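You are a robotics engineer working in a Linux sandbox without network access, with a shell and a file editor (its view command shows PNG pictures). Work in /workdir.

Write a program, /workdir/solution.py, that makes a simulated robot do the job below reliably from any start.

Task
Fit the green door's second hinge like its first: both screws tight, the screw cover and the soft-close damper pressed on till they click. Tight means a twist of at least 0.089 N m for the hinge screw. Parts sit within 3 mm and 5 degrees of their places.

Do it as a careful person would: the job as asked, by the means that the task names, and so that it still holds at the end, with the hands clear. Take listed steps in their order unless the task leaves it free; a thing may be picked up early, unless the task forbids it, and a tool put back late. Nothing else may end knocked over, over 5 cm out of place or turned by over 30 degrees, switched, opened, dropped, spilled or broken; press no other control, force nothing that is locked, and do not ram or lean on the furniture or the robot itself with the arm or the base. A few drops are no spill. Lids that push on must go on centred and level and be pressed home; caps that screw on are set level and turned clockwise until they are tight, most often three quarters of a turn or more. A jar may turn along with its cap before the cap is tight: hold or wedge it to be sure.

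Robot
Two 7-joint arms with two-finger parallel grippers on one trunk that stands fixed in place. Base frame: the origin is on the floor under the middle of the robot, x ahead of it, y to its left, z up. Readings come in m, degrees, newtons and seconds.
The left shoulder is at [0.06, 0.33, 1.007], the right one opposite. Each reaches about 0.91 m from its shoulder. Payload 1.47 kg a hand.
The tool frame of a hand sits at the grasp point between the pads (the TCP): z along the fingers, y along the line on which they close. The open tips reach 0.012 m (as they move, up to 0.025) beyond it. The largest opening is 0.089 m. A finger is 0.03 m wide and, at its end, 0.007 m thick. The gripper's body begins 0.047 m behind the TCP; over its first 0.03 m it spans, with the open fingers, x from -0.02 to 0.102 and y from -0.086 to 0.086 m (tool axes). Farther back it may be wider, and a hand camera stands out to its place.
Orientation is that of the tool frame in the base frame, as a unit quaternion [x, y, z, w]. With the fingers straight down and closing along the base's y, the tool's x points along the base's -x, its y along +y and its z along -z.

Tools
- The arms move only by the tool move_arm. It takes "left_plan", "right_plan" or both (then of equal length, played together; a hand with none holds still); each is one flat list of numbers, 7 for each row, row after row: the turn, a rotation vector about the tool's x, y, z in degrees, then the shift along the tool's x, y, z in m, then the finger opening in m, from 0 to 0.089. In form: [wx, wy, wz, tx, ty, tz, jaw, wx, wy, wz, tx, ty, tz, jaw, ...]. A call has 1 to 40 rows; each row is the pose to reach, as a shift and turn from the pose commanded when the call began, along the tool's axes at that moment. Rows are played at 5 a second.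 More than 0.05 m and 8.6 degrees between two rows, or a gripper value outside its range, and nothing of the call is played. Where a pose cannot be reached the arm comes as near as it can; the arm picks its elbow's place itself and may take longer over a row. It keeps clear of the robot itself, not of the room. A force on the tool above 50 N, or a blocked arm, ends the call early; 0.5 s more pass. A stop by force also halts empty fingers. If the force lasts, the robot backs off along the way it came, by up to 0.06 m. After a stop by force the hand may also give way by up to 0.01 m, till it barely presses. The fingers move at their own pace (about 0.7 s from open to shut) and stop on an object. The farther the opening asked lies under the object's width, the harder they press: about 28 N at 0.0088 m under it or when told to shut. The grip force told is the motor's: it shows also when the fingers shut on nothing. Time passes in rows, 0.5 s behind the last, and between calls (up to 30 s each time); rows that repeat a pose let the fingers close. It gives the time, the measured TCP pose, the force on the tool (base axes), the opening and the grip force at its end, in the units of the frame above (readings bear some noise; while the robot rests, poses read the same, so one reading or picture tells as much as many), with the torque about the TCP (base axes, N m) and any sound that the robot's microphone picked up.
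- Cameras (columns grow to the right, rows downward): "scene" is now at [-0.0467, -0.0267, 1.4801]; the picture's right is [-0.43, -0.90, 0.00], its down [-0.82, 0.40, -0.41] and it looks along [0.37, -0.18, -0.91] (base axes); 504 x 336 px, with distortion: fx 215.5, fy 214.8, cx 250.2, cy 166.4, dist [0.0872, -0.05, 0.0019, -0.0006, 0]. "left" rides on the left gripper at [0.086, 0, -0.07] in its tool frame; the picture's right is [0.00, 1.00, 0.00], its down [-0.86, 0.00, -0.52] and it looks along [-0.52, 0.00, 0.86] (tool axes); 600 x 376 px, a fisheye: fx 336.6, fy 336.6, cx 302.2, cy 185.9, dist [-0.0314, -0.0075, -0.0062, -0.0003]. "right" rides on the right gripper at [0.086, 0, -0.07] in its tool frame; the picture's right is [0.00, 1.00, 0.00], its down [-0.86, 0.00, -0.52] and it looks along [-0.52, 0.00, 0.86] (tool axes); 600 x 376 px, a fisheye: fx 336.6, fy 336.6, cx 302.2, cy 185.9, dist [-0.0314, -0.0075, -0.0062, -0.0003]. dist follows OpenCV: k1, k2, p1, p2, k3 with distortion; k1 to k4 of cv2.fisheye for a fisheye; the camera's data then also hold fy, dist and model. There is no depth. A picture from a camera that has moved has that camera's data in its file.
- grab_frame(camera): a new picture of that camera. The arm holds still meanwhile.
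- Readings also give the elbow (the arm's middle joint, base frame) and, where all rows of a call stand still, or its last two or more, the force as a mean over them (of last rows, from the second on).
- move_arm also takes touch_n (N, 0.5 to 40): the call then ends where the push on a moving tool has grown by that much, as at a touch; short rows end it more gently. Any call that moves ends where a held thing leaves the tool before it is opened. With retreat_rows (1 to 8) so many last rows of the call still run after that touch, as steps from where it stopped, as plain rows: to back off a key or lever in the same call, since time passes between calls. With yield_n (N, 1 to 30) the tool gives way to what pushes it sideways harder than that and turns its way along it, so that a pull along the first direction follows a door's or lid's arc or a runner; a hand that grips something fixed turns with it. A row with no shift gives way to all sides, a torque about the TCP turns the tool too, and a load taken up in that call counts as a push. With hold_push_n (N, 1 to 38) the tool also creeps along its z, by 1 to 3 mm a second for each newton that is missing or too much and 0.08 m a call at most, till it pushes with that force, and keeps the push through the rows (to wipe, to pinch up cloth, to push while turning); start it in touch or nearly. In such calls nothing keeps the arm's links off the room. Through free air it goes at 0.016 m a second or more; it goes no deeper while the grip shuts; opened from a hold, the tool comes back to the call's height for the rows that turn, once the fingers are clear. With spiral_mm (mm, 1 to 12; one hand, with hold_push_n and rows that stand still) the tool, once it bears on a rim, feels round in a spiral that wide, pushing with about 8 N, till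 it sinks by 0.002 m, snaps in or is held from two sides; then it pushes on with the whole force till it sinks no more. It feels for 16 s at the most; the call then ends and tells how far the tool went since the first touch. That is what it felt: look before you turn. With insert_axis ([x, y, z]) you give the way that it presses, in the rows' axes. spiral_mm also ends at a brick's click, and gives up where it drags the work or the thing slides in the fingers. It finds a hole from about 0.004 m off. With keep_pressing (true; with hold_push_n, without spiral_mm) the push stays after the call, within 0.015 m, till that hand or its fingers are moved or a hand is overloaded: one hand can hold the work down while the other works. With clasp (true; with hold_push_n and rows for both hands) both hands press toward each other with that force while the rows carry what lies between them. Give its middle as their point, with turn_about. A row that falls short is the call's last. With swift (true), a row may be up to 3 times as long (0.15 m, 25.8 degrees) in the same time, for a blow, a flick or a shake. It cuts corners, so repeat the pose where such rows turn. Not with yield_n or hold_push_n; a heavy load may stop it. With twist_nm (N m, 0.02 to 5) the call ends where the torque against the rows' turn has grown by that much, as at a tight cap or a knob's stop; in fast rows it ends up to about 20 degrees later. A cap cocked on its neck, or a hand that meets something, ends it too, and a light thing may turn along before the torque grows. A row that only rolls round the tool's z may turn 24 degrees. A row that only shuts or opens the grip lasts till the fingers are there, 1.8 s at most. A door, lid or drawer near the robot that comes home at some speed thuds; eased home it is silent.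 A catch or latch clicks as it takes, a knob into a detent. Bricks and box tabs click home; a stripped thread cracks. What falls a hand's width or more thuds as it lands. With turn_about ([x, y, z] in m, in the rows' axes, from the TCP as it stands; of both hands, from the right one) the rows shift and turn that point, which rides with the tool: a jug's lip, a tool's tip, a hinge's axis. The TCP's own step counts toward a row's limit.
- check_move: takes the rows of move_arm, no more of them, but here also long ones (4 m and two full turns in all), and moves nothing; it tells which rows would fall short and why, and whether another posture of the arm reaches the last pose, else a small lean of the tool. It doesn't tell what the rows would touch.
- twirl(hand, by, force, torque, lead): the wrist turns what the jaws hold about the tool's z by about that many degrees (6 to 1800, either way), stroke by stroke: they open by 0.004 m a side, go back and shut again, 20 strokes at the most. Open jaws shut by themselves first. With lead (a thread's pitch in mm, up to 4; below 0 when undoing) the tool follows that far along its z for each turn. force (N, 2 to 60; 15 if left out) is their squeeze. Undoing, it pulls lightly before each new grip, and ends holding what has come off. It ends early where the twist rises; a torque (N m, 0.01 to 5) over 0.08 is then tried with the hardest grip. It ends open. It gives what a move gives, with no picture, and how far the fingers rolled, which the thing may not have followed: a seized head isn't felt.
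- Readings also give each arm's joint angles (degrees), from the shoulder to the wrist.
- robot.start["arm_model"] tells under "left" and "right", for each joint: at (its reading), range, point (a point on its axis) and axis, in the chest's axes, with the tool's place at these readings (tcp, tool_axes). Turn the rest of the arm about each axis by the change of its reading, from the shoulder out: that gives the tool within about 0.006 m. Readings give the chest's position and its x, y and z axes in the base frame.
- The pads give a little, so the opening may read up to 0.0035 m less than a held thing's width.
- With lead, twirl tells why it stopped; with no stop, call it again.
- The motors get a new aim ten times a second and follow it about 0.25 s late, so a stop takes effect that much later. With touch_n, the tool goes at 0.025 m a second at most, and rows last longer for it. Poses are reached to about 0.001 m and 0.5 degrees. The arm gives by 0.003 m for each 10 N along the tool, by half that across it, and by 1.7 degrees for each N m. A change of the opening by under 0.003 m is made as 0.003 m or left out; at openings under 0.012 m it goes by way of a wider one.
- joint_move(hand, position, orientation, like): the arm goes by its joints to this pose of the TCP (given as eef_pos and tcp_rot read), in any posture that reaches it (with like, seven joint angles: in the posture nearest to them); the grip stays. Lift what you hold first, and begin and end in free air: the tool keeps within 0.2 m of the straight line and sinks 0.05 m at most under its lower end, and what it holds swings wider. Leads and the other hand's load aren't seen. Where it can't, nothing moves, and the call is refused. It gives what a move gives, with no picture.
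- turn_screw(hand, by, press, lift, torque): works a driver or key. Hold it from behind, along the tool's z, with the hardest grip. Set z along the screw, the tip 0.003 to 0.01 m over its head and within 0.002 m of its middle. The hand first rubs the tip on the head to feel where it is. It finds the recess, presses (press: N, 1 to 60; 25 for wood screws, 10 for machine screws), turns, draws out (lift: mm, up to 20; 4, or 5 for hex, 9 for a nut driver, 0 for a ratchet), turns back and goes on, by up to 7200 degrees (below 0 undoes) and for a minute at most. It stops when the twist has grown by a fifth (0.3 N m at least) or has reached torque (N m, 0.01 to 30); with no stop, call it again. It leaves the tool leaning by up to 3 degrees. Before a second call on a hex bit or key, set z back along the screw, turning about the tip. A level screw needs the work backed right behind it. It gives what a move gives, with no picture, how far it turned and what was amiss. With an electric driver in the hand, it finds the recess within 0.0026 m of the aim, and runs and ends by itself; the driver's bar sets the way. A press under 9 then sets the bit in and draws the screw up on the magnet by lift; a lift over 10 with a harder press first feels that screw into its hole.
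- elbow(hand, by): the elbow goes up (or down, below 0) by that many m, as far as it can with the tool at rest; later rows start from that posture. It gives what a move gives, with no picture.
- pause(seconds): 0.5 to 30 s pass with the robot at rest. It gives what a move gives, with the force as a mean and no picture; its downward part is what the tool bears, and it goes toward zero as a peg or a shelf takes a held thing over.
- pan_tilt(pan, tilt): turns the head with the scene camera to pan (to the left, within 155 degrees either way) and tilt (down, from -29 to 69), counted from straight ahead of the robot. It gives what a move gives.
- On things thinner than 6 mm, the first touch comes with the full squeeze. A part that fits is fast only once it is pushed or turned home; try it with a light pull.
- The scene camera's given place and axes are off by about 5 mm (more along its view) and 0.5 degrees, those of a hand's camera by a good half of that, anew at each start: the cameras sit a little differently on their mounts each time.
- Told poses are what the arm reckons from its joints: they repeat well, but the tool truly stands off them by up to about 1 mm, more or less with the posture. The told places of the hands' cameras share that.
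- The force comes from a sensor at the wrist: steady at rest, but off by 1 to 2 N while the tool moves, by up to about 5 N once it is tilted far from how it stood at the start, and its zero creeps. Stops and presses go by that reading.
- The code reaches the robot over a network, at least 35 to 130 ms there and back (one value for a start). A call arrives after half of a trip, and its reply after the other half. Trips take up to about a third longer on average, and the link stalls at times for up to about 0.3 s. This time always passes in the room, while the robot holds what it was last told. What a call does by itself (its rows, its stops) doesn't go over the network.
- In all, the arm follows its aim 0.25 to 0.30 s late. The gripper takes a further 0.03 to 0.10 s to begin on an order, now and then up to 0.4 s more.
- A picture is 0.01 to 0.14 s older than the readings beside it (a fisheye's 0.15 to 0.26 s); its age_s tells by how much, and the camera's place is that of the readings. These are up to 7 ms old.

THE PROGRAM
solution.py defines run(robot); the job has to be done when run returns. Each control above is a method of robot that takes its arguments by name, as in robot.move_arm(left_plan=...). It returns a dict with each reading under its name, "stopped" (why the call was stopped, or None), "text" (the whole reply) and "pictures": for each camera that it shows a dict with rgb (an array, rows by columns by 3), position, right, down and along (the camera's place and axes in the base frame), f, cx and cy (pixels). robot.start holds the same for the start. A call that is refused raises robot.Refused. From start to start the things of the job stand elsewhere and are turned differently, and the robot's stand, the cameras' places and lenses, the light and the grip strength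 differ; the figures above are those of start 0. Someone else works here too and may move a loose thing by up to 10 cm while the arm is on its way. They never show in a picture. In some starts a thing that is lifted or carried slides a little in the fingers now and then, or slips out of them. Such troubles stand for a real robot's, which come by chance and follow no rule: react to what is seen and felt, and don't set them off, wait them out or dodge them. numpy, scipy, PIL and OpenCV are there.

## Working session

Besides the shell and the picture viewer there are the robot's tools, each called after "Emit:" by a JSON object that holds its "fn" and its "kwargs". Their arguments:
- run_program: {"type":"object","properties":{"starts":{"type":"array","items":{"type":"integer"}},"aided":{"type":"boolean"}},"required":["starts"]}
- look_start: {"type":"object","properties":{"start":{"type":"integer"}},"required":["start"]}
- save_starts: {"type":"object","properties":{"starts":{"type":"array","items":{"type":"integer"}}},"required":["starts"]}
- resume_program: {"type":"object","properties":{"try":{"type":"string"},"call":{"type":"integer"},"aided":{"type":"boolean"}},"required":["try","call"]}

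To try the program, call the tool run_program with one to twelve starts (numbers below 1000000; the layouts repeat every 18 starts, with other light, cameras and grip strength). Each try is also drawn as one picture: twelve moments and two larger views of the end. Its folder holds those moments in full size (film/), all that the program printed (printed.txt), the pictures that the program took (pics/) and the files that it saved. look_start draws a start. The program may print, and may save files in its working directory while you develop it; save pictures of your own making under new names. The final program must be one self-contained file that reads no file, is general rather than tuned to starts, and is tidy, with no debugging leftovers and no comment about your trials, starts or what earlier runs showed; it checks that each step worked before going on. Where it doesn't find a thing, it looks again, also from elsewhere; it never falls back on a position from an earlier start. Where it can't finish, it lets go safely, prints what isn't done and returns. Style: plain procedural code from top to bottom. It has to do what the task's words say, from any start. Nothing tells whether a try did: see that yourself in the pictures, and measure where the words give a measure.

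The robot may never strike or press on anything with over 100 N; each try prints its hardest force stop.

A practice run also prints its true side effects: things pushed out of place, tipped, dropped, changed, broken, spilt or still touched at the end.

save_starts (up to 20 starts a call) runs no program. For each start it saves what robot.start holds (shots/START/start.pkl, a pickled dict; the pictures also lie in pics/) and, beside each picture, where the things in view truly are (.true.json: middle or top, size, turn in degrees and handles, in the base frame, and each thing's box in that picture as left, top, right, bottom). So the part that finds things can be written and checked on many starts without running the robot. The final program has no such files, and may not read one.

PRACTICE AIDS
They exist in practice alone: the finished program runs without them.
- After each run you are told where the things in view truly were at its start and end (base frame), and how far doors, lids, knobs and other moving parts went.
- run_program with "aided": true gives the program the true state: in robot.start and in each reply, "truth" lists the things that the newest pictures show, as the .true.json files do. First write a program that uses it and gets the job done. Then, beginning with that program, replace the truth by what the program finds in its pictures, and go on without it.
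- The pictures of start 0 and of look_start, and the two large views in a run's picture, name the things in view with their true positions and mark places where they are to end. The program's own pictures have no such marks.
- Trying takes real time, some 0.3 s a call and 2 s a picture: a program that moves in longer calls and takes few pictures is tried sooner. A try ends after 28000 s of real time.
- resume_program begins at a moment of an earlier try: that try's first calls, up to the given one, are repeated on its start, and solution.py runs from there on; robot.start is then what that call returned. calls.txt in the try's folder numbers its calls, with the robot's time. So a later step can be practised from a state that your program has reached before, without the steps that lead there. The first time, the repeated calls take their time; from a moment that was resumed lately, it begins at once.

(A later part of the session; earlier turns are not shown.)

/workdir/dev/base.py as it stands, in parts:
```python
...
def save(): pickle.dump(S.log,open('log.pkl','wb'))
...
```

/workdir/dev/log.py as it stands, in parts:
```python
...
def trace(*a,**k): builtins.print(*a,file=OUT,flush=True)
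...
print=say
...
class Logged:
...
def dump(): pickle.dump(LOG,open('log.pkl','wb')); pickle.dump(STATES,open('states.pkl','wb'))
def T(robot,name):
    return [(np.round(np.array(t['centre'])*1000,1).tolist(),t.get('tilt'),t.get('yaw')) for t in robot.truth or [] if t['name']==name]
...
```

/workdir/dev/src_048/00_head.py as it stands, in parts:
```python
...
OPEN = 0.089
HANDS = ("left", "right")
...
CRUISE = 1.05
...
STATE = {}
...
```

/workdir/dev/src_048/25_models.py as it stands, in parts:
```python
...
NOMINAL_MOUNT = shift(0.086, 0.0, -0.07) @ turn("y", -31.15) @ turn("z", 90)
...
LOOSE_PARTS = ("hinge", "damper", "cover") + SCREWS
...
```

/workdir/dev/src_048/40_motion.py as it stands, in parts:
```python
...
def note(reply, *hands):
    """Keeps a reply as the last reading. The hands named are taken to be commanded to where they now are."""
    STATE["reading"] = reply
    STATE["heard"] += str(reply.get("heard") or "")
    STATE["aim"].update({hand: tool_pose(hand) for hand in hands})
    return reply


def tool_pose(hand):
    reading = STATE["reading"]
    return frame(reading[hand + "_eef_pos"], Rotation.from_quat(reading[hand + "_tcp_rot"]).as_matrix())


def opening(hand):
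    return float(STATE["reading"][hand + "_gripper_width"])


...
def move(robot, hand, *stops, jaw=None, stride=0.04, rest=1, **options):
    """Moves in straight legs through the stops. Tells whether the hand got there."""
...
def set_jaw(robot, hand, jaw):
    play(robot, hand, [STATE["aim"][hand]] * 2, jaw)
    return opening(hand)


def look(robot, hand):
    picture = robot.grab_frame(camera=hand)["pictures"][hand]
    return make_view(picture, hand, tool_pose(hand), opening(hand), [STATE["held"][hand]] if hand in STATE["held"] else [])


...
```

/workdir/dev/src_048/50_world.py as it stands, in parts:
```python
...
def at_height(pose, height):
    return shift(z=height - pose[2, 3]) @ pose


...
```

```bash
cd /workdir && cat src/50_world.py; cat src/00_head.py
```

```text
# ---------------------------------------------------------------- keeping clear of things

def room_at(points, things=None, columns=True):
    """The least distance from the points to the known things. With `columns` the space under a thing counts as taken."""
    room = 0.1
    for name, pose in (STATE["things"] if things is None else things).items():
        boxes, local = SHAPES[name]["boxes"].copy(), apply(inv(pose), points)
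        if columns and pose[2, 2] > 0.7:
            boxes[:, 0, 2] = -1.0
        near = ((local > boxes[:, 0].min(0) - room) & (local < boxes[:, 1].max(0) + room)).all(1)
        room = min(room, box_distance(boxes, local[near]).min(initial=room))
    return room


def hand_points(*jaws, held=None):
    """Points over the fingers at these openings, over the gripper's body with 8 mm to spare, and over a held thing."""
    points = [box_points(box, 0.008 if k > 3 else 0.005) for jaw in jaws for k, box in enumerate(finger_boxes(jaw))]
    points += [box_points(box, 0.022) for box in grown(HAND_BODY["boxes"], 0.008)]
    if held:
        points += [apply(held[1], box_points(box, 0.008)) for box in SHAPES[held[0]]["boxes"]]
    return np.vstack(points)


def at_height(pose, height):
    return shift(z=height - pose[2, 3]) @ pose


def arrive(robot, hand, *stops, **options):
    """Moves through free air, with a second go for what a long way leaves over; anything but a clean arrival is a setback."""
    there = move(robot, hand, *stops, **options)
    if not STATE["reading"]["stopped"] and miss(hand, stops[-1])[0] > 0.0025:
        there = move(robot, hand, stops[-1])
    if not there:
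        raise Setback(f"the {hand} hand did not get there: {STATE['reading']['stopped'] or 'out of reach'}")


def cruise(robot, hand, goal):
    """Takes an empty hand up and, high above the bench, by its joints to over the goal, or as near as it reaches up there."""
    outward = (goal[:3, 3] - SHOULDER[hand]) * [1, 1, 0]
    over = shift(*unit(outward) * min(0.0, 0.55 - np.linalg.norm(outward))) @ at_height(goal, CRUISE)
    for _ in range(2):
        if tool_pose(hand)[2, 3] < CRUISE - 0.01:
            move(robot, hand, at_height(tool_pose(hand), CRUISE), rest=0)
    if tool_pose(hand)[2, 3] < CRUISE - 0.1:
        raise Setback(f"the {hand} hand does not come up")
    try:
        take_posture(robot, hand, over)
    except robot.Refused:
        arrive(robot, hand, over)


def travel(robot, hand, goal, jaw=None):
    """Takes the hand across to the goal at the least height that clears the things on the way."""
    if hand not in STATE["held"] and (miss(hand, goal)[0] > 0.15 or abs(swing(hand, tool_pose(hand), goal)) > 50):
        cruise(robot, hand, goal)
    start, points = tool_pose(hand), hand_points(opening(hand), opening(hand) if jaw is None else jaw, held=STATE["held"].get(hand))
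    needed = np.clip(max(room_at(apply(start, points)), room_at(apply(goal, points))) - 0.002, 0.003, 0.012)
    for height in np.arange(goal[2, 3], 1.2, 0.012):
        over = [at_height(start, height), at_height(goal, height)]
        way = between(hand, *over, stride=0.02) + between(hand, start, over[0], 0.02) * int(height < start[2, 3])
        if all(room_at(apply(pose, points)) > needed for pose in way):
            break
    if height > start[2, 3] + 0.001 and jaw is not None:
        arrive(robot, hand, over[0])
    stops = [over[0]] * int(abs(height - start[2, 3]) > 0.001) + [over[1]] * int(height > goal[2, 3])
    arrive(robot, hand, *stops, goal, jaw=jaw, rest=2, stride=0.02 if hand in STATE["held"] else 0.04)


def park(robot, hand):
    """Takes an empty hand up and out to the side."""
    side = np.sign(SHOULDER[hand][1])
    place = upright((0.38, side * 0.56, CRUISE), side * 35)
    if tilt_of(tool_pose(hand)) > 45:
        move(robot, hand, tool_pose(hand) @ shift(0.05, 0, -0.17))
    if miss(hand, place)[0] > 0.02:
        cruise(robot, hand, place)


def give_way_to(robot, hand):
    park(robot, HANDS[1 - HANDS.index(hand)])


def strain(hand, tool):
    """A cost for how awkward a tool pose is for an arm; infinite where it is out of its easy range."""
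    outward = unit((tool[:3, 3] - SHOULDER[hand]) * [1, 1, 0])
    wrist = apply(tool, [0, 0, -0.247]) - 0.076 * outward - SHOULDER[hand]
    span, twist, lean = np.linalg.norm(wrist), abs(twist_of(hand, tool)), np.degrees(np.arcsin(tool[:3, 2] @ outward))
    if not 0.13 < span < 0.625 or twist > 158 or lean > 20 or tilt_of(tool) > 30:
        return np.inf
    return (twist / 130) ** 4 + (span / 0.56) ** 8 + (0.17 / span) ** 6 + (tilt_of(tool) / 20) ** 2


# ---------------------------------------------------------------- finding the things

# Stops for pictures (hand, x, y, facing): in the base frame, from the driver, and from the door's bore.
HIGH_LOOKS = (("left", 0.40, 0.16, 0), ("left", 0.40, 0.0, -90),
              ("right", 0.40, -0.26, 0), ("right", 0.40, -0.06, 90), ("right", 0.34, -0.18, 155))
DRIVER_LOOKS = (("right", -0.10, 0.04, 150), ("right", -0.02, 0.09, 90), ("right", -0.03, 0.0, 0))
LOW_LOOKS = (("right", -0.11, -0.13, 155), ("right", -0.11, 0.10, 180), ("left", -0.11, -0.06, 180), ("left", -0.11, 0.20, -165))
FURTHER_LOOKS = (("right", -0.10, -0.21, 20), ("right", -0.07, -0.05, 90), ("right", -0.07, 0.06, 0), ("right", 0.04, 0.03, 120),
                 ("left", -0.06, 0.10, -90), ("left", -0.07, 0.26, 0), ("left", -0.08, 0.30, 90), ("left", 0.04, 0.12, -120))


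def look_round(robot, looks, origin, height):
    """Takes a picture from each stop (hand, x, y, facing) that is clear and can be reached."""
    views = []
    for hand, x, y, facing in looks:
        stop = upright((origin[0] + x, origin[1] + y, height), facing)
        while room_at(apply(stop, hand_points(OPEN))) < 0.015:
            stop = shift(z=0.02) @ stop
        give_way_to(robot, hand)
        try:
            travel(robot, hand, stop, OPEN)
        except Setback as setback:
            print(setback)
        views.append(look(robot, hand))
    return views


def search_area(floor):
    """The part of the bench, or of the door's face, on which loose things may lie."""
    x, y = STATE["things"]["door"][:2, 3]
    return (x - 0.203, x + 0.18, y - 0.266, y + 0.38) if floor == STATE["bench"] else (x - 0.02, x + 0.178, y - 0.066, y + 0.226)


def set_door(door):
    STATE["things"].update({"door": door, "fittings": door, "keep off": door})
    STATE["bench"] = door[2, 3] - 0.022


def colour_share(views, points, channel):
    """For each point, the share of the views that show it strongly red (0), green (1) or blue (2)."""
    votes, seen = np.zeros(points.shape[:-1]), np.full(points.shape[:-1], 0.5)
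    for view in views:
        pixels = project(view, points)
        colour = sample(view["tone"], pixels)
        votes += inside_picture(view, pixels) & (colour[..., channel] > 1.3 * np.delete(colour, channel, -1).max(-1) + 8)
        seen += inside_picture(view, pixels)
    return votes / seen


def find_driver(robot, views):
    """Finds the blue driver in these views, looks at it from nearer by and measures it and its block."""
    things, bench = STATE["things"], STATE["bench"]
    things.pop("driver", None), things.pop("tool block", None)
    grids = np.array([level_grid((0.25, 0.7, -0.48, 0.45), 0.004, bench + height) for height in (0.13, 0.16, 0.19, 0.215)])
    blue = cv2.GaussianBlur(colour_share(views, grids, 2).mean(0), (0, 0), 3)
    spot = grids[0].reshape(-1, 3)[blue.argmax()]
    views = views + look_round(robot, DRIVER_LOOKS, spot, CRUISE)

    def red(pose):
        return colour_share(views, apply(pose, [[-x, 0, 0.105] for x in (0.022, 0.025, 0.028)]), 0).mean()

    guesses = search(DRIVER, [shift(z=bench + 0.006)], views, around(spot, 0.03), 0.001, range(0, 180, 5), 5)
    guesses = [max((guess @ turn("z", a) for a in (0, 90, 180, 270)), key=red) for guess in guesses]
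    driver = best_fit(DRIVER, views, guesses, (2, 2, 1, 0.7, 0.7, 6), (8, 5, 4, 3, 2))[0]
    driver, share = fit_pose(DRIVER, views, driver, (2, 2, 1, 0.7, 0.7, 6))
    guesses = [shift(*driver[:2, 3], bench + 0.07) @ turn("z", heading(driver[:3, 0]) + a) for a in range(0, 180, 9)]
    block, block_share = best_fit(TOOL_BLOCK, views, guesses, (1, 1, 0.5, 0.2, 0.2, 4))
    trace("driver", round(share, 2), red(driver), round(block_share, 2), show(driver), show(block))
    if share > 0.5 and red(driver) > 0.2:
        things["driver"] = driver
        things["tool block"] = min((block, block @ turn("z", 180)), key=lambda pose: angle_of(inv(driver) @ pose))


def lies_on_door(pose):
    local = apply(inv(STATE["things"]["door"]), pose[:3, 3])
    return local[2] > -0.004 and (local[:2] > DOOR["boxes"][0, 0, :2]).all() and (local[:2] < DOOR["boxes"][0, 1, :2]).all()


def floor_under(pose):
    return STATE["things"]["door"][2, 3] if lies_on_door(pose) else STATE["bench"]


def see_loose(name, view):
    """Measures a loose part again, where it was or nearby. Returns its pose and how sure that is."""
    start = STATE["things"][name]
    area = np.array(around(start[:3, 3], 0.03 if name in SCREWS else 0.085))
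    area[0] = max(area[0], min(search_area(STATE["bench"])[0], start[0, 3] - 0.01))
    fits = [best_lie(name, [view], [start]), locate(name, [view], area, floor_under(start), lie_of(name, start))]
    return max(fits, key=lambda fit: fit[1] - 0.1 * (fits[0][1] > SURE and apart(fit[0], start) > 0.015))


def find_screw(views, floor):
    """The surest screw that rests on a level and is not yet known, as (pose, share)."""
    fits = [locate(SCREWS[0], views, around(spot, 0.015), floor) for spot in specks(views, search_area(floor), floor + 0.003)]
    along = [[-0.003, 0, 0], [0.004, 0, 0.002], [0.011, 0, 0.003]]
    return surest(fit for fit in fits if room_at(apply(fit[0], along), columns=False) > 0.001)


def likely_poses(name):
    """Where a part may be without lying flat: as it was last known, or loosely in its place."""
    door = STATE["things"]["door"]
    poses = [STATE["things"][name]] if name in STATE["things"] else []
    if name in SCREWS:
        return poses + [shift(z=0.009) @ door @ hole for hole, other in zip(HOLES, SCREWS) if other not in STATE["fitted"]]
    if name == "hinge":
        return poses + [door @ shift(x=-0.02) @ turn("y", -degrees) @ shift(0.02, 0, lift)
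                        for degrees, lift in ((0, 0.0), (0, 0.011), (10, 0.0), (20, 0.0), (33, 0.0), (25, 0.01))]
    if name in SEATS and "hinge" in STATE["fitted"]:
        return poses + [shift(z=lift) @ door @ SEATS[name] for lift in (0.0, 0.003, 0.008)]
    return poses


def find_part(name, views, hints):
    """The surest pose of a thing: where it is expected, on the bench or on the door's face."""
    taken = [STATE["things"][other] for other in SCREWS if other in STATE["things"] and name in SCREWS]
    fits = [best_lie(name, views, [hint]) for hint in hints]
    fits = [fit for fit in fits if all(apart(fit[0], pose) > 0.005 for pose in taken)]
    lies = [np.eye(4)] + UPSETS.get(name, []) * (name in STATE["fallen"])
    for floor, lie in itertools.product((STATE["bench"], STATE["things"]["door"][2, 3]), lies):
        if surest(fits)[1] < 0.56 or len(lies) > 1:
            pose, share = find_screw(views, floor) if name in SCREWS else locate(name, views, search_area(floor), floor, lie)
            fits.append((pose, share * (floor == STATE["bench"] or lies_on_door(pose))))
    if len(lies) > 1:
        spot = surest(fits)[0]
        fits += [locate(name, views, around(spot[:3, 3], 0.03), floor_under(spot), lie) for lie in lies]
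    trace("found", name, *(round(fit[1], 2) for fit in fits), show(surest(fits)[0]))
    return surest(fits)


def find_parts(robot, names, views=()):
    """Searches for these things, the screws last; with more and more views where some are missing or doubtful."""
    things, views, hints = STATE["things"], list(views), {name: likely_poses(name) for name in names}
    for name in names:
        things.pop(name, None)
    for looks, height, needed in (((), 0, 0.45), (LOW_LOOKS, 0.92, 0.45), (FURTHER_LOOKS, 0.90, SURE), (FURTHER_LOOKS, 1.0, SURE)):
        views += look_round(robot, looks, things["door"][:2, 3], height)
        for name in [name for name in names if name not in things and views]:
            pose, share = find_part(name, views, hints[name])
            if share > needed:
                things[name] = pose
            elif name not in SCREWS:
                break
        if all(name in things for name in names):
            return
    raise Setback("not to be seen: " + ", ".join(name for name in names if name not in things))


def survey(robot):
    """Finds the door, the driver and all parts, and calibrates the hands' cameras on the way."""
    for hand in HANDS:
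        park(robot, hand)
    views = []
    for aside in (0.0, -0.1, 0.1):
        views += look_round(robot, HIGH_LOOKS, (0.0, aside), CRUISE)
        calibrate(views, None, (20, 14, 10, 7, 4, 2))
        guess = search(DOOR, [shift(z=0.762)], views, (0.2, 0.8, -0.45, 0.45), 0.002, range(-40, 41, 2), 1)[0]
        door = calibrate(views, guess, (10, 7, 5, 3, 2, 1.5))
        if fit_pose(DOOR, views, door, [1] * 6, (1.5,))[1] > 0.5:
            set_door(door)
            find_driver(robot, views)
        if "driver" in STATE["things"]:
            views += look_round(robot, LOW_LOOKS, door[:2, 3], 0.92)
            set_door(calibrate(views, door, (4, 3, 2, 1.5, 1.5)))
            return find_parts(robot, ("rack", "cup block") + LOOSE_PARTS, views)
    raise Setback("the door or the driver is not to be seen")

"""Fits the door's second cup hinge: hinge into its bore, two screws, screw cover, soft-close damper."""
import functools
import itertools

import cv2
import numpy as np
from numpy.linalg import inv
from scipy import ndimage
from scipy.spatial.transform import Rotation

MM = 0.001
FLIP = np.diag([1.0, -1.0, -1.0, 1.0])
OPEN = 0.089
HANDS = ("left", "right")
# The height of the TCP at which an empty hand passes over everything on the bench.
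CRUISE = 1.05
SHOULDER = {"left": np.array([0.06, 0.33, 1.007]), "right": np.array([0.06, -0.33, 1.007])}
# The share of a model's edges that the pictures have to confirm: for a thing that is searched for, and for one whose place is known.
SURE, LIKELY = 0.38, 0.3

# What the program knows: the last reading, the jaws' orders, the cameras' mounts, the bench's height,
# the poses of the things that it has found, and what each hand holds (name, pose in the tool frame).
STATE = {}


class Setback(Exception):
    """A check has failed; the step has to be taken up again."""


class Slip(Setback):
    """A part has slipped in the fingers or out of them."""
```

```bash
cd /workdir && sed -n '70,122p' runs/049_start46/calls.txt | paste - - - ; python3 - <<'E'
from PIL import Image
import glob
fs=sorted(glob.glob('runs/049_start46/pics/*.png'))
print([f.split('/')[-1] for f in fs][18:36])
E
cat dev/mk.py
```

```text
70 163.8 s move_arm	71 164.8 s move_arm	72 170.0 s move_arm
73 172.6 s move_arm	74 173.8 s move_arm	75 174.8 s move_arm
76 176.8 s move_arm	77 179.4 s joint_move	78 182.1 s joint_move
79 185.3 s move_arm	80 185.4 s grab_frame	81 187.1 s move_arm
82 187.2 s grab_frame	83 188.3 s move_arm	84 190.3 s move_arm
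85 192.1 s move_arm	86 193.5 s move_arm	87 194.5 s move_arm
88 198.9 s move_arm	89 201.4 s move_arm	90 202.6 s move_arm
91 203.6 s move_arm	92 206.3 s move_arm	93 208.4 s joint_move
94 210.8 s move_arm	95 210.8 s grab_frame	96 212.6 s move_arm
97 214.6 s move_arm	98 214.6 s grab_frame	99 216.1 s move_arm
100 218.1 s move_arm	101 219.3 s move_arm	102 220.3 s move_arm
103 222.3 s move_arm	104 223.9 s pause	105 225.1 s move_arm
106 226.5 s move_arm	107 228.0 s joint_move	108 231.4 s joint_move
109 233.4 s move_arm	110 233.4 s grab_frame	111 234.9 s move_arm
112 237.1 s joint_move	113 239.9 s move_arm	114 240.0 s grab_frame
115 241.4 s move_arm	116 244.8 s joint_move	117 248.3 s joint_move
118 250.3 s move_arm	119 250.3 s grab_frame	120 251.8 s move_arm
121 253.5 s joint_move	122 255.5 s move_arm	
['075_left.png', '080_left.png', '082_left.png', '099_right.png', '101_right.png', '116_right.png', '120_right.png', '133_right.png', '138_right.png', '144_left.png', '148_left.png', '154_right.png', '158_right.png', '162_right.png', '167_right.png', '173_left.png', '177_left.png', '181_left.png']
"""mk.py [RUN CALL] [last=N] [step=K] [start=S] [ex=file]: dev build"""
import sys,glob,pickle,base64,py_compile
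a=[x for x in sys.argv[1:] if '=' not in x]; o=dict(x.split('=') for x in sys.argv[1:] if '=' in x)
s=''.join(open(f).read() for f in sorted(glob.glob('/workdir/src/*.py')))+open('/workdir/dev/log.py').read()
if a:
    f=glob.glob('/workdir/runs/%03d_start%s/states.pkl'%(int(a[0]),o.get('start','*')))[0]; st=pickle.load(open(f,'rb'))[int(a[1])]
    if 'step' in o: st['step']=int(o['step'])
    s+='RESUME=%r\n'%base64.b64encode(pickle.dumps((int(a[1]),st))).decode(); print(f,'step',st.get('step'))
if 'last' in o: s+='LAST=%s\n'%o['last']
if 'ex' in o: s+=open('/workdir/dev/'+o['ex']).read()
open('/workdir/solution.py','w').write(s); py_compile.compile('/workdir/solution.py',doraise=True)
```

```bash
cd /workdir && cp solution.py dev/solution_049.py && cp -r src dev/src_049 && python3 - <<'E'
from PIL import Image
ims=[Image.open(f'runs/049_start46/pics/{n}_right.png') for n in ('099','101','116','120')]
W=Image.new('RGB',(1200,752))
for i,m in enumerate(ims): W.paste(m,((i%2)*600,(i//2)*376))
W.save('view/a.png')
E
cat dev/log.py
```

```text
# ---- dev logging
import pickle, time, copy, base64, traceback
LOG=[]; STATES={}; RESUME=None; AFTER=None; LAST=None
np.set_printoptions(precision=4,suppress=True,linewidth=200)
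OUT=open('trace.txt','w')
import builtins
def trace(*a,**k): builtins.print(*a,file=OUT,flush=True)
def say(*a): builtins.print(*a); trace(*a)
print=say
def show(p): return np.r_[p[:3,3]*1000,Rotation.from_matrix(p[:3,:3]).as_euler('ZYX',degrees=True)].round(2)
def snap(): return copy.deepcopy({k:v for k,v in STATE.items() if k!='reading'})
class Logged:
    def __init__(s,robot,verbose=1): s.r=robot; s.start=robot.start; s.Refused=robot.Refused; s.n=0; s.verbose=verbose; s.truth=robot.start.get('truth'); s.tag=''
    def __getattr__(s,name):
        f=getattr(s.r,name)
        def g(**k):
            STATES.setdefault(s.n,snap())
            r=f(**k); s.n+=1
            if r.get('truth'): s.truth=r['truth']
            if name=='grab_frame':
                h=k['camera']
                LOG.append(dict(pic=r['pictures'][h],hand=h,tool=tool_pose(h) if h!='scene' else None,jaw=opening(h) if h!='scene' else 0,truth=r.get('truth'),call=s.n,tag=s.tag,
                   tools={x:tool_pose(x) for x in SHOULDER},jaws={x:opening(x) for x in SHOULDER},state=snap()))
                if s.verbose: trace('#%d pic %d %s %s'%(s.n,len(LOG)-1,h,s.tag))
            elif s.verbose:
                hs=[h for h in SHOULDER if h+'_plan' in k or k.get('hand')==h] or ['right']
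                o={a:b for a,b in k.items() if not a.endswith('_plan') and a not in('orientation','like','position','hand')}
                if name=='check_move': trace('#%d check'%s.n,r['text']); return r
                for h in hs:
                    p=frame(r[h+'_eef_pos'],Rotation.from_quat(r[h+'_tcp_rot']).as_matrix())
                    trace('#%d t%.0f %s%s %s p%s f%.0f tilt%.1f F%s T%s jaw%.1f g%.0f q%s e%s %s'%(s.n,r['t'],'' if name=='move_arm' else name+' ',h[0],o or '',(p[:3,3]*1000).round(1),facing_of(p),tilt_of(p),np.round(r[h+'_force'],1),np.round(r[h+'_wrist_torque'],2),r[h+'_gripper_width']*1000,r[h+'_grip_force'],np.round(r[h+'_joint angles']).astype(int),np.round(np.array(r[h+'_elbow'])*100).astype(int),(r['stopped'] or '').replace('the force on the tool changed by as much','TOUCH')[:120 if 'by as much' not in (r['stopped'] or '') else 36]))
                extra={a:b for a,b in r.items() if not a.startswith(('left_','right_','chest','head')) and a not in('t','text','pictures','truth','stopped') and 'joints allow' not in a and 'hardest press' not in a and not a.startswith('stop')}
                if extra: trace('    ',extra)
            return r
        return g
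def dump(): pickle.dump(LOG,open('log.pkl','wb')); pickle.dump(STATES,open('states.pkl','wb'))
def T(robot,name):
    return [(np.round(np.array(t['centre'])*1000,1).tolist(),t.get('tilt'),t.get('yaw')) for t in robot.truth or [] if t['name']==name]
def true_hinge(t): return shift(*t['centre'])@turn('z',t['yaw'])@turn('x',t['tilt'])@shift(0,.0267,-.0045)@turn('z',90)
_run=run
def _marked(k,title,step):
    def g(robot):
        STATE['step']=k; STATES[robot.n]=snap(); trace('== step %d %s at call %d'%(k,title,robot.n)); return step(robot)
    return title,g
def run(robot):
    robot=Logged(robot); STEPS[:]=[_marked(k,*s) for k,s in enumerate(STEPS)][:LAST]
    try:
        if RESUME:
            robot.n,st=pickle.loads(base64.b64decode(RESUME)); STATE.update({'heard':'','fallen':set(),'misses':dict.fromkeys(LOOSE_PARTS,0),'fitted':set(),'tight':set()}); STATE.update(st); had='aim' in STATE; STATE.setdefault('aim',{}); note(robot.start,*(() if had else HANDS))
            if AFTER: AFTER(robot)
            else: work(robot,STEPS[st['step']:])
        else: _run(robot)
        STATE['step']=STATE.get('step',0)+1
    except Exception: trace(traceback.format_exc()); say(traceback.format_exc()[-200:])
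    finally: STATES[robot.n]=snap(); say('== end at call',robot.n,'t',STATE['reading']['t']); dump()
```

View /workdir/view/a.png

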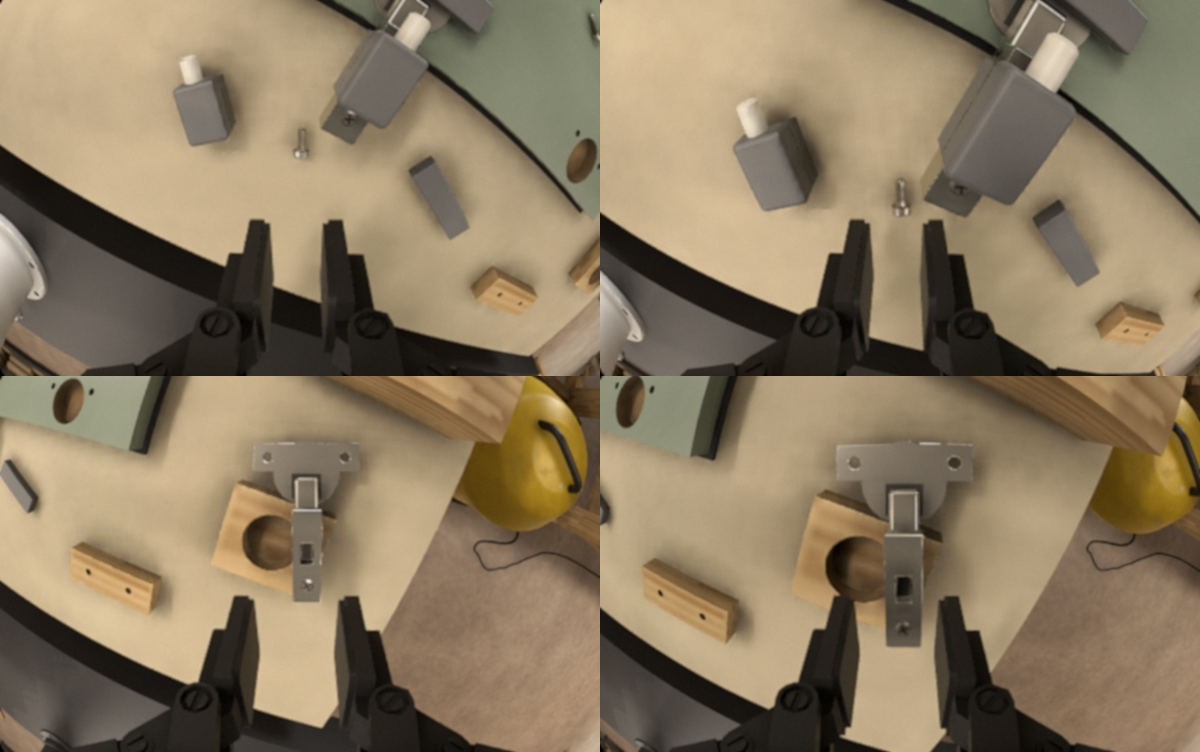

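```bash
cd /workdir && cat > dev/x_p46.py <<'E'

def _p46(robot):
    def pic(tag):
        robot.tag=tag
        for cam in ('right',):
            look(robot,cam)
        trace(tag,'hinge',T(robot,'loose cup hinge'),'open',opening('right'))
    pic('at resume')
    note(robot.pause(seconds=1.0),*HANDS); pic('paused')
    set_jaw(robot,'right',0.015); pic('opened 15')
    move(robot,'right',at_height(tool_pose('right'),CRUISE),rest=0); pic('up')
    robot.grab_frame(camera='scene')
def run(robot):
    robot=Logged(robot)
    STATE.update({"jaw": {'left':OPEN,'right':0.0}, "mount": dict.fromkeys(HANDS, NOMINAL_MOUNT), "aim": {}, "heard": "","things": {}, "held": {}, "width": {}, "misses": dict.fromkeys(LOOSE_PARTS, 0),"fallen": set(), "fitted": set(), "tight": set()})
    note(robot.start,*HANDS); trace(robot.start['text'])
    try: _p46(robot)
    except Exception: trace(traceback.format_exc())
    dump()
E
python3 dev/mk.py ex=x_p46.py
```

```text
(no output)
```

Emit:
{"fn": "resume_program", "kwargs": {"try": "049_start46", "call": 103, "aided": true}}

```text
start 46: the program ran to its end; ended at 227 s after 8 calls; force stops 0; side effects: dh hinge on the floor; picture: runs/050_start46/film.png
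truly, at the start (base frame, m): loose cup hinge middle [0.389, -0.245, 0.762], turned -69.0 degrees; hinge screw middle [0.254, -0.003, 0.743], turned -122.0 degrees; hinge screw middle [0.318, 0.108, 0.743], turned 80.0 degrees; hinge screw cover middle [0.329, 0.013, 0.745], turned -113.0 degrees; soft-close damper middle [0.319, 0.166, 0.751], turned -50.0 degrees; electric cross screwdriver middle [0.505, -0.26, 0.899], turned -92.0 degrees; handover label middle [0.433, 0.335, 0.8], turned -90.0 degrees; way bar (green end pushed in: it drives in; red: o middle [0.5, -0.26, 0.848], slid to 0.005 (shut -0.005, open 0.005); label feeder middle [0.474, 0.335, 0.77], turned -90.0 degrees; electric cross screwdriver shaft middle [0.505, -0.26, 0.795], turned to 0.0 degrees (shut 0.0, open 360.0); tool block middle [0.506, -0.26, 0.775], turned -92.0 degrees; hinge leaflet middle [0.709, -0.015, 0.873], turned -90.0 degrees; handover box right inner wall middle [0.357, 0.432, 0.741], turned to -0.0 degrees (shut 90.0, open 0.0); handover box right wall top middle [0.357, 0.464, 0.741], turned to -0.0 degrees (shut 90.0, open 0.0)
truly, at the end (base frame, m): loose cup hinge middle [0.31, -0.765, 0.017], turned 163.0 degrees; hinge screw middle [0.485, 0.005, 0.765], turned 7.0 degrees; hinge screw middle [0.484, 0.075, 0.765], turned 142.0 degrees; hinge screw cover middle [0.329, 0.013, 0.745], turned -113.0 degrees; soft-close damper middle [0.319, 0.166, 0.751], turned -50.0 degrees; electric cross screwdriver middle [0.505, -0.26, 0.899], turned -92.0 degrees; way bar (green end pushed in: it drives in; red: o middle [0.5, -0.26, 0.848], slid to 0.005 (shut -0.005, open 0.005); electric cross screwdriver shaft middle [0.505, -0.26, 0.795], turned to 0.0 degrees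 (shut 0.0, open 360.0); tool block middle [0.506, -0.26, 0.775], turned -92.0 degrees; handover box middle [0.357, 0.61, 0.741], turned -90.0 degrees; handover box right outer wall middle [0.357, 0.497, 0.741], turned to -0.0 degrees (shut 90.0, open 0.0); handover box back wall middle [0.438, 0.61, 0.741], turned to -0.0 degrees (shut 90.0, open 0.0); handover box right back ear middle [0.437, 0.507, 0.741], turned to 0.0 degrees (shut 90.0, open 0.0); handover box right wall top middle [0.357, 0.464, 0.741], turned to -0.0 degrees (shut 90.0, open 0.0); handover box front wall middle [0.276, 0.61, 0.741], turned to 0.0 degrees (shut 90.0, open 0.0); handover box right front ear middle [0.278, 0.508, 0.741], turned to -0.0 degrees (shut 90.0, open 0.0)
truly, parts that move: way bar (green end pushed in: it drives in; red: o slides from -5 (shut) to 5 (open) mm: 5 at the start, 5 to 5 on the way, 5 at the end; electric cross screwdriver shaft turns from 0 (shut) to 360 (open) degrees: 0 at the start, 0 to 0 on the way, 0 at the end; handover box right inner wall turns from 90 (shut) to 0 (open) degrees: -0 at the start, -0 to -0 on the way, -0 at the end; handover box right wall top turns from 90 (shut) to 0 (open) degrees: -0 at the start, -0 to -0 on the way, -0 at the end; handover box right outer wall turns from 90 (shut) to 0 (open) degrees: -0 at the start, -0 to -0 on the way, -0 at the end; handover box back wall turns from 90 (shut) to 0 (open) degrees: -0 at the start, -0 to -0 on the way, -0 at the end; handover box right back ear turns from 90 (shut) to 0 (open) degrees: 0 at the start, 0 to 0 on the way, 0 at the end; handover box front wall turns from 90 (shut) to 0 (open) degrees: 0 at the start, 0 to 0 on the way, 0 at the end
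```

```bash
cd /workdir && cp dev/solution_049.py solution.py && cut -c1-420 runs/050_start46/trace.txt; ls runs/050_start46/pics; python3 - <<'E'
from PIL import Image
import glob
fs=sorted(glob.glob('runs/050_start46/pics/*right.png'))[-4:]
print(fs)
W=Image.new('RGB',(1200,752))
for i,f in enumerate(fs): W.paste(Image.open(f),((i%2)*600,(i//2)*376))
W.save('view/a.png')
E
```

```text
t: 222.3
left_eef_pos: [0.3802, 0.5601, 1.0498]
left_tcp_rot: [0.953, 0.302, 0.001, 0.001]
left_force: [0.3, -0.3, 0.0]
left_wrist_torque: [0.02, 0.05, 0.01]
left_gripper_width: 0.0208
left_grip_force: 0.0
left_joint angles: [5.4, -20.9, -34.7, 120.1, -11.8, 77.4, 10.1]
left_elbow: [-0.0011, 0.3659, 1.296]
right_eef_pos: [0.3627, -0.2357, 0.9111]
right_tcp_rot: [0.984, 0.152, 0.08, -0.053]
right_force: [0.1, -0.2, 0.2]
right_wrist_torque: [0.02, 0.03, 0.02]
right_gripper_width: 0.0
right_grip_force: 22.3
right_joint angles: [14.4, -34.6, 0.1, 160.3, 7.5, 44.7, -8.0]
right_elbow: [-0.0588, -0.3609, 1.2781]
right joints allow a turn about the tool's z of: [230.0, -220.0]
chest position: [-0.0001, -0.0001, 1.0071]
chest axes: [[1.0, -0.0001, -0.0001], [0.0001, 1.0, 0.0], [0.0001, 0.0, 1.0]]
head pan, tilt: [-4.4, 60.5]
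stopped in row 8 (right hand): the held thing left the tool; the commanded pose is now the measured one
#1 pic 0 right at resume
at resume hinge [([236.0, -449.0, 302.0], 165, 161.0)] open 0.0
#2 t224 pause r {'seconds': 1.0} p[ 362.6 -235.5  911. ] f18 tilt11.1 F[0.  0.  0.4] T[-0.01  0.    0.01] jaw0.0 g23 q[ 14 -34   0 160   8  45  -8] e[ -6 -36 128] 
     {'heard': 'thud, thud'}
#3 pic 1 right paused
paused hinge [([310.0, -765.0, 17.0], 154, 163.0)] open 0.0
#4 t225 r  p[ 362.6 -235.5  911. ] f18 tilt11.1 F[-0.2 -0.1  0.4] T[ 0.   -0.02  0.  ] jaw14.8 g0 q[ 14 -34   0 160   8  45  -8] e[ -6 -36 128] 
#5 pic 2 right opened 15
opened 15 hinge [([310.0, -765.0, 17.0], 154, 163.0)] open 0.0148
#6 t227 r  p[ 362.4 -236.1 1049.9] f18 tilt11.2 F[ 0.  -0.1  0.3] T[0.01 0.02 0.  ] jaw14.8 g0 q[ 14 -41   0 141   6  70  -6] e[ -9 -37 126] 
#7 pic 3 right up
up hinge [([310.0, -765.0, 17.0], 154, 163.0)] open 0.0148
#8 pic 4 scene up
127_right.json
127_right.png
130_right.json
130_right.png
132_right.json
132_right.png
134_right.json
134_right.png
135_scene.json
135_scene.png
['runs/050_start46/pics/127_right.png', 'runs/050_start46/pics/130_right.png', 'runs/050_start46/pics/132_right.png', 'runs/050_start46/pics/134_right.png']
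```

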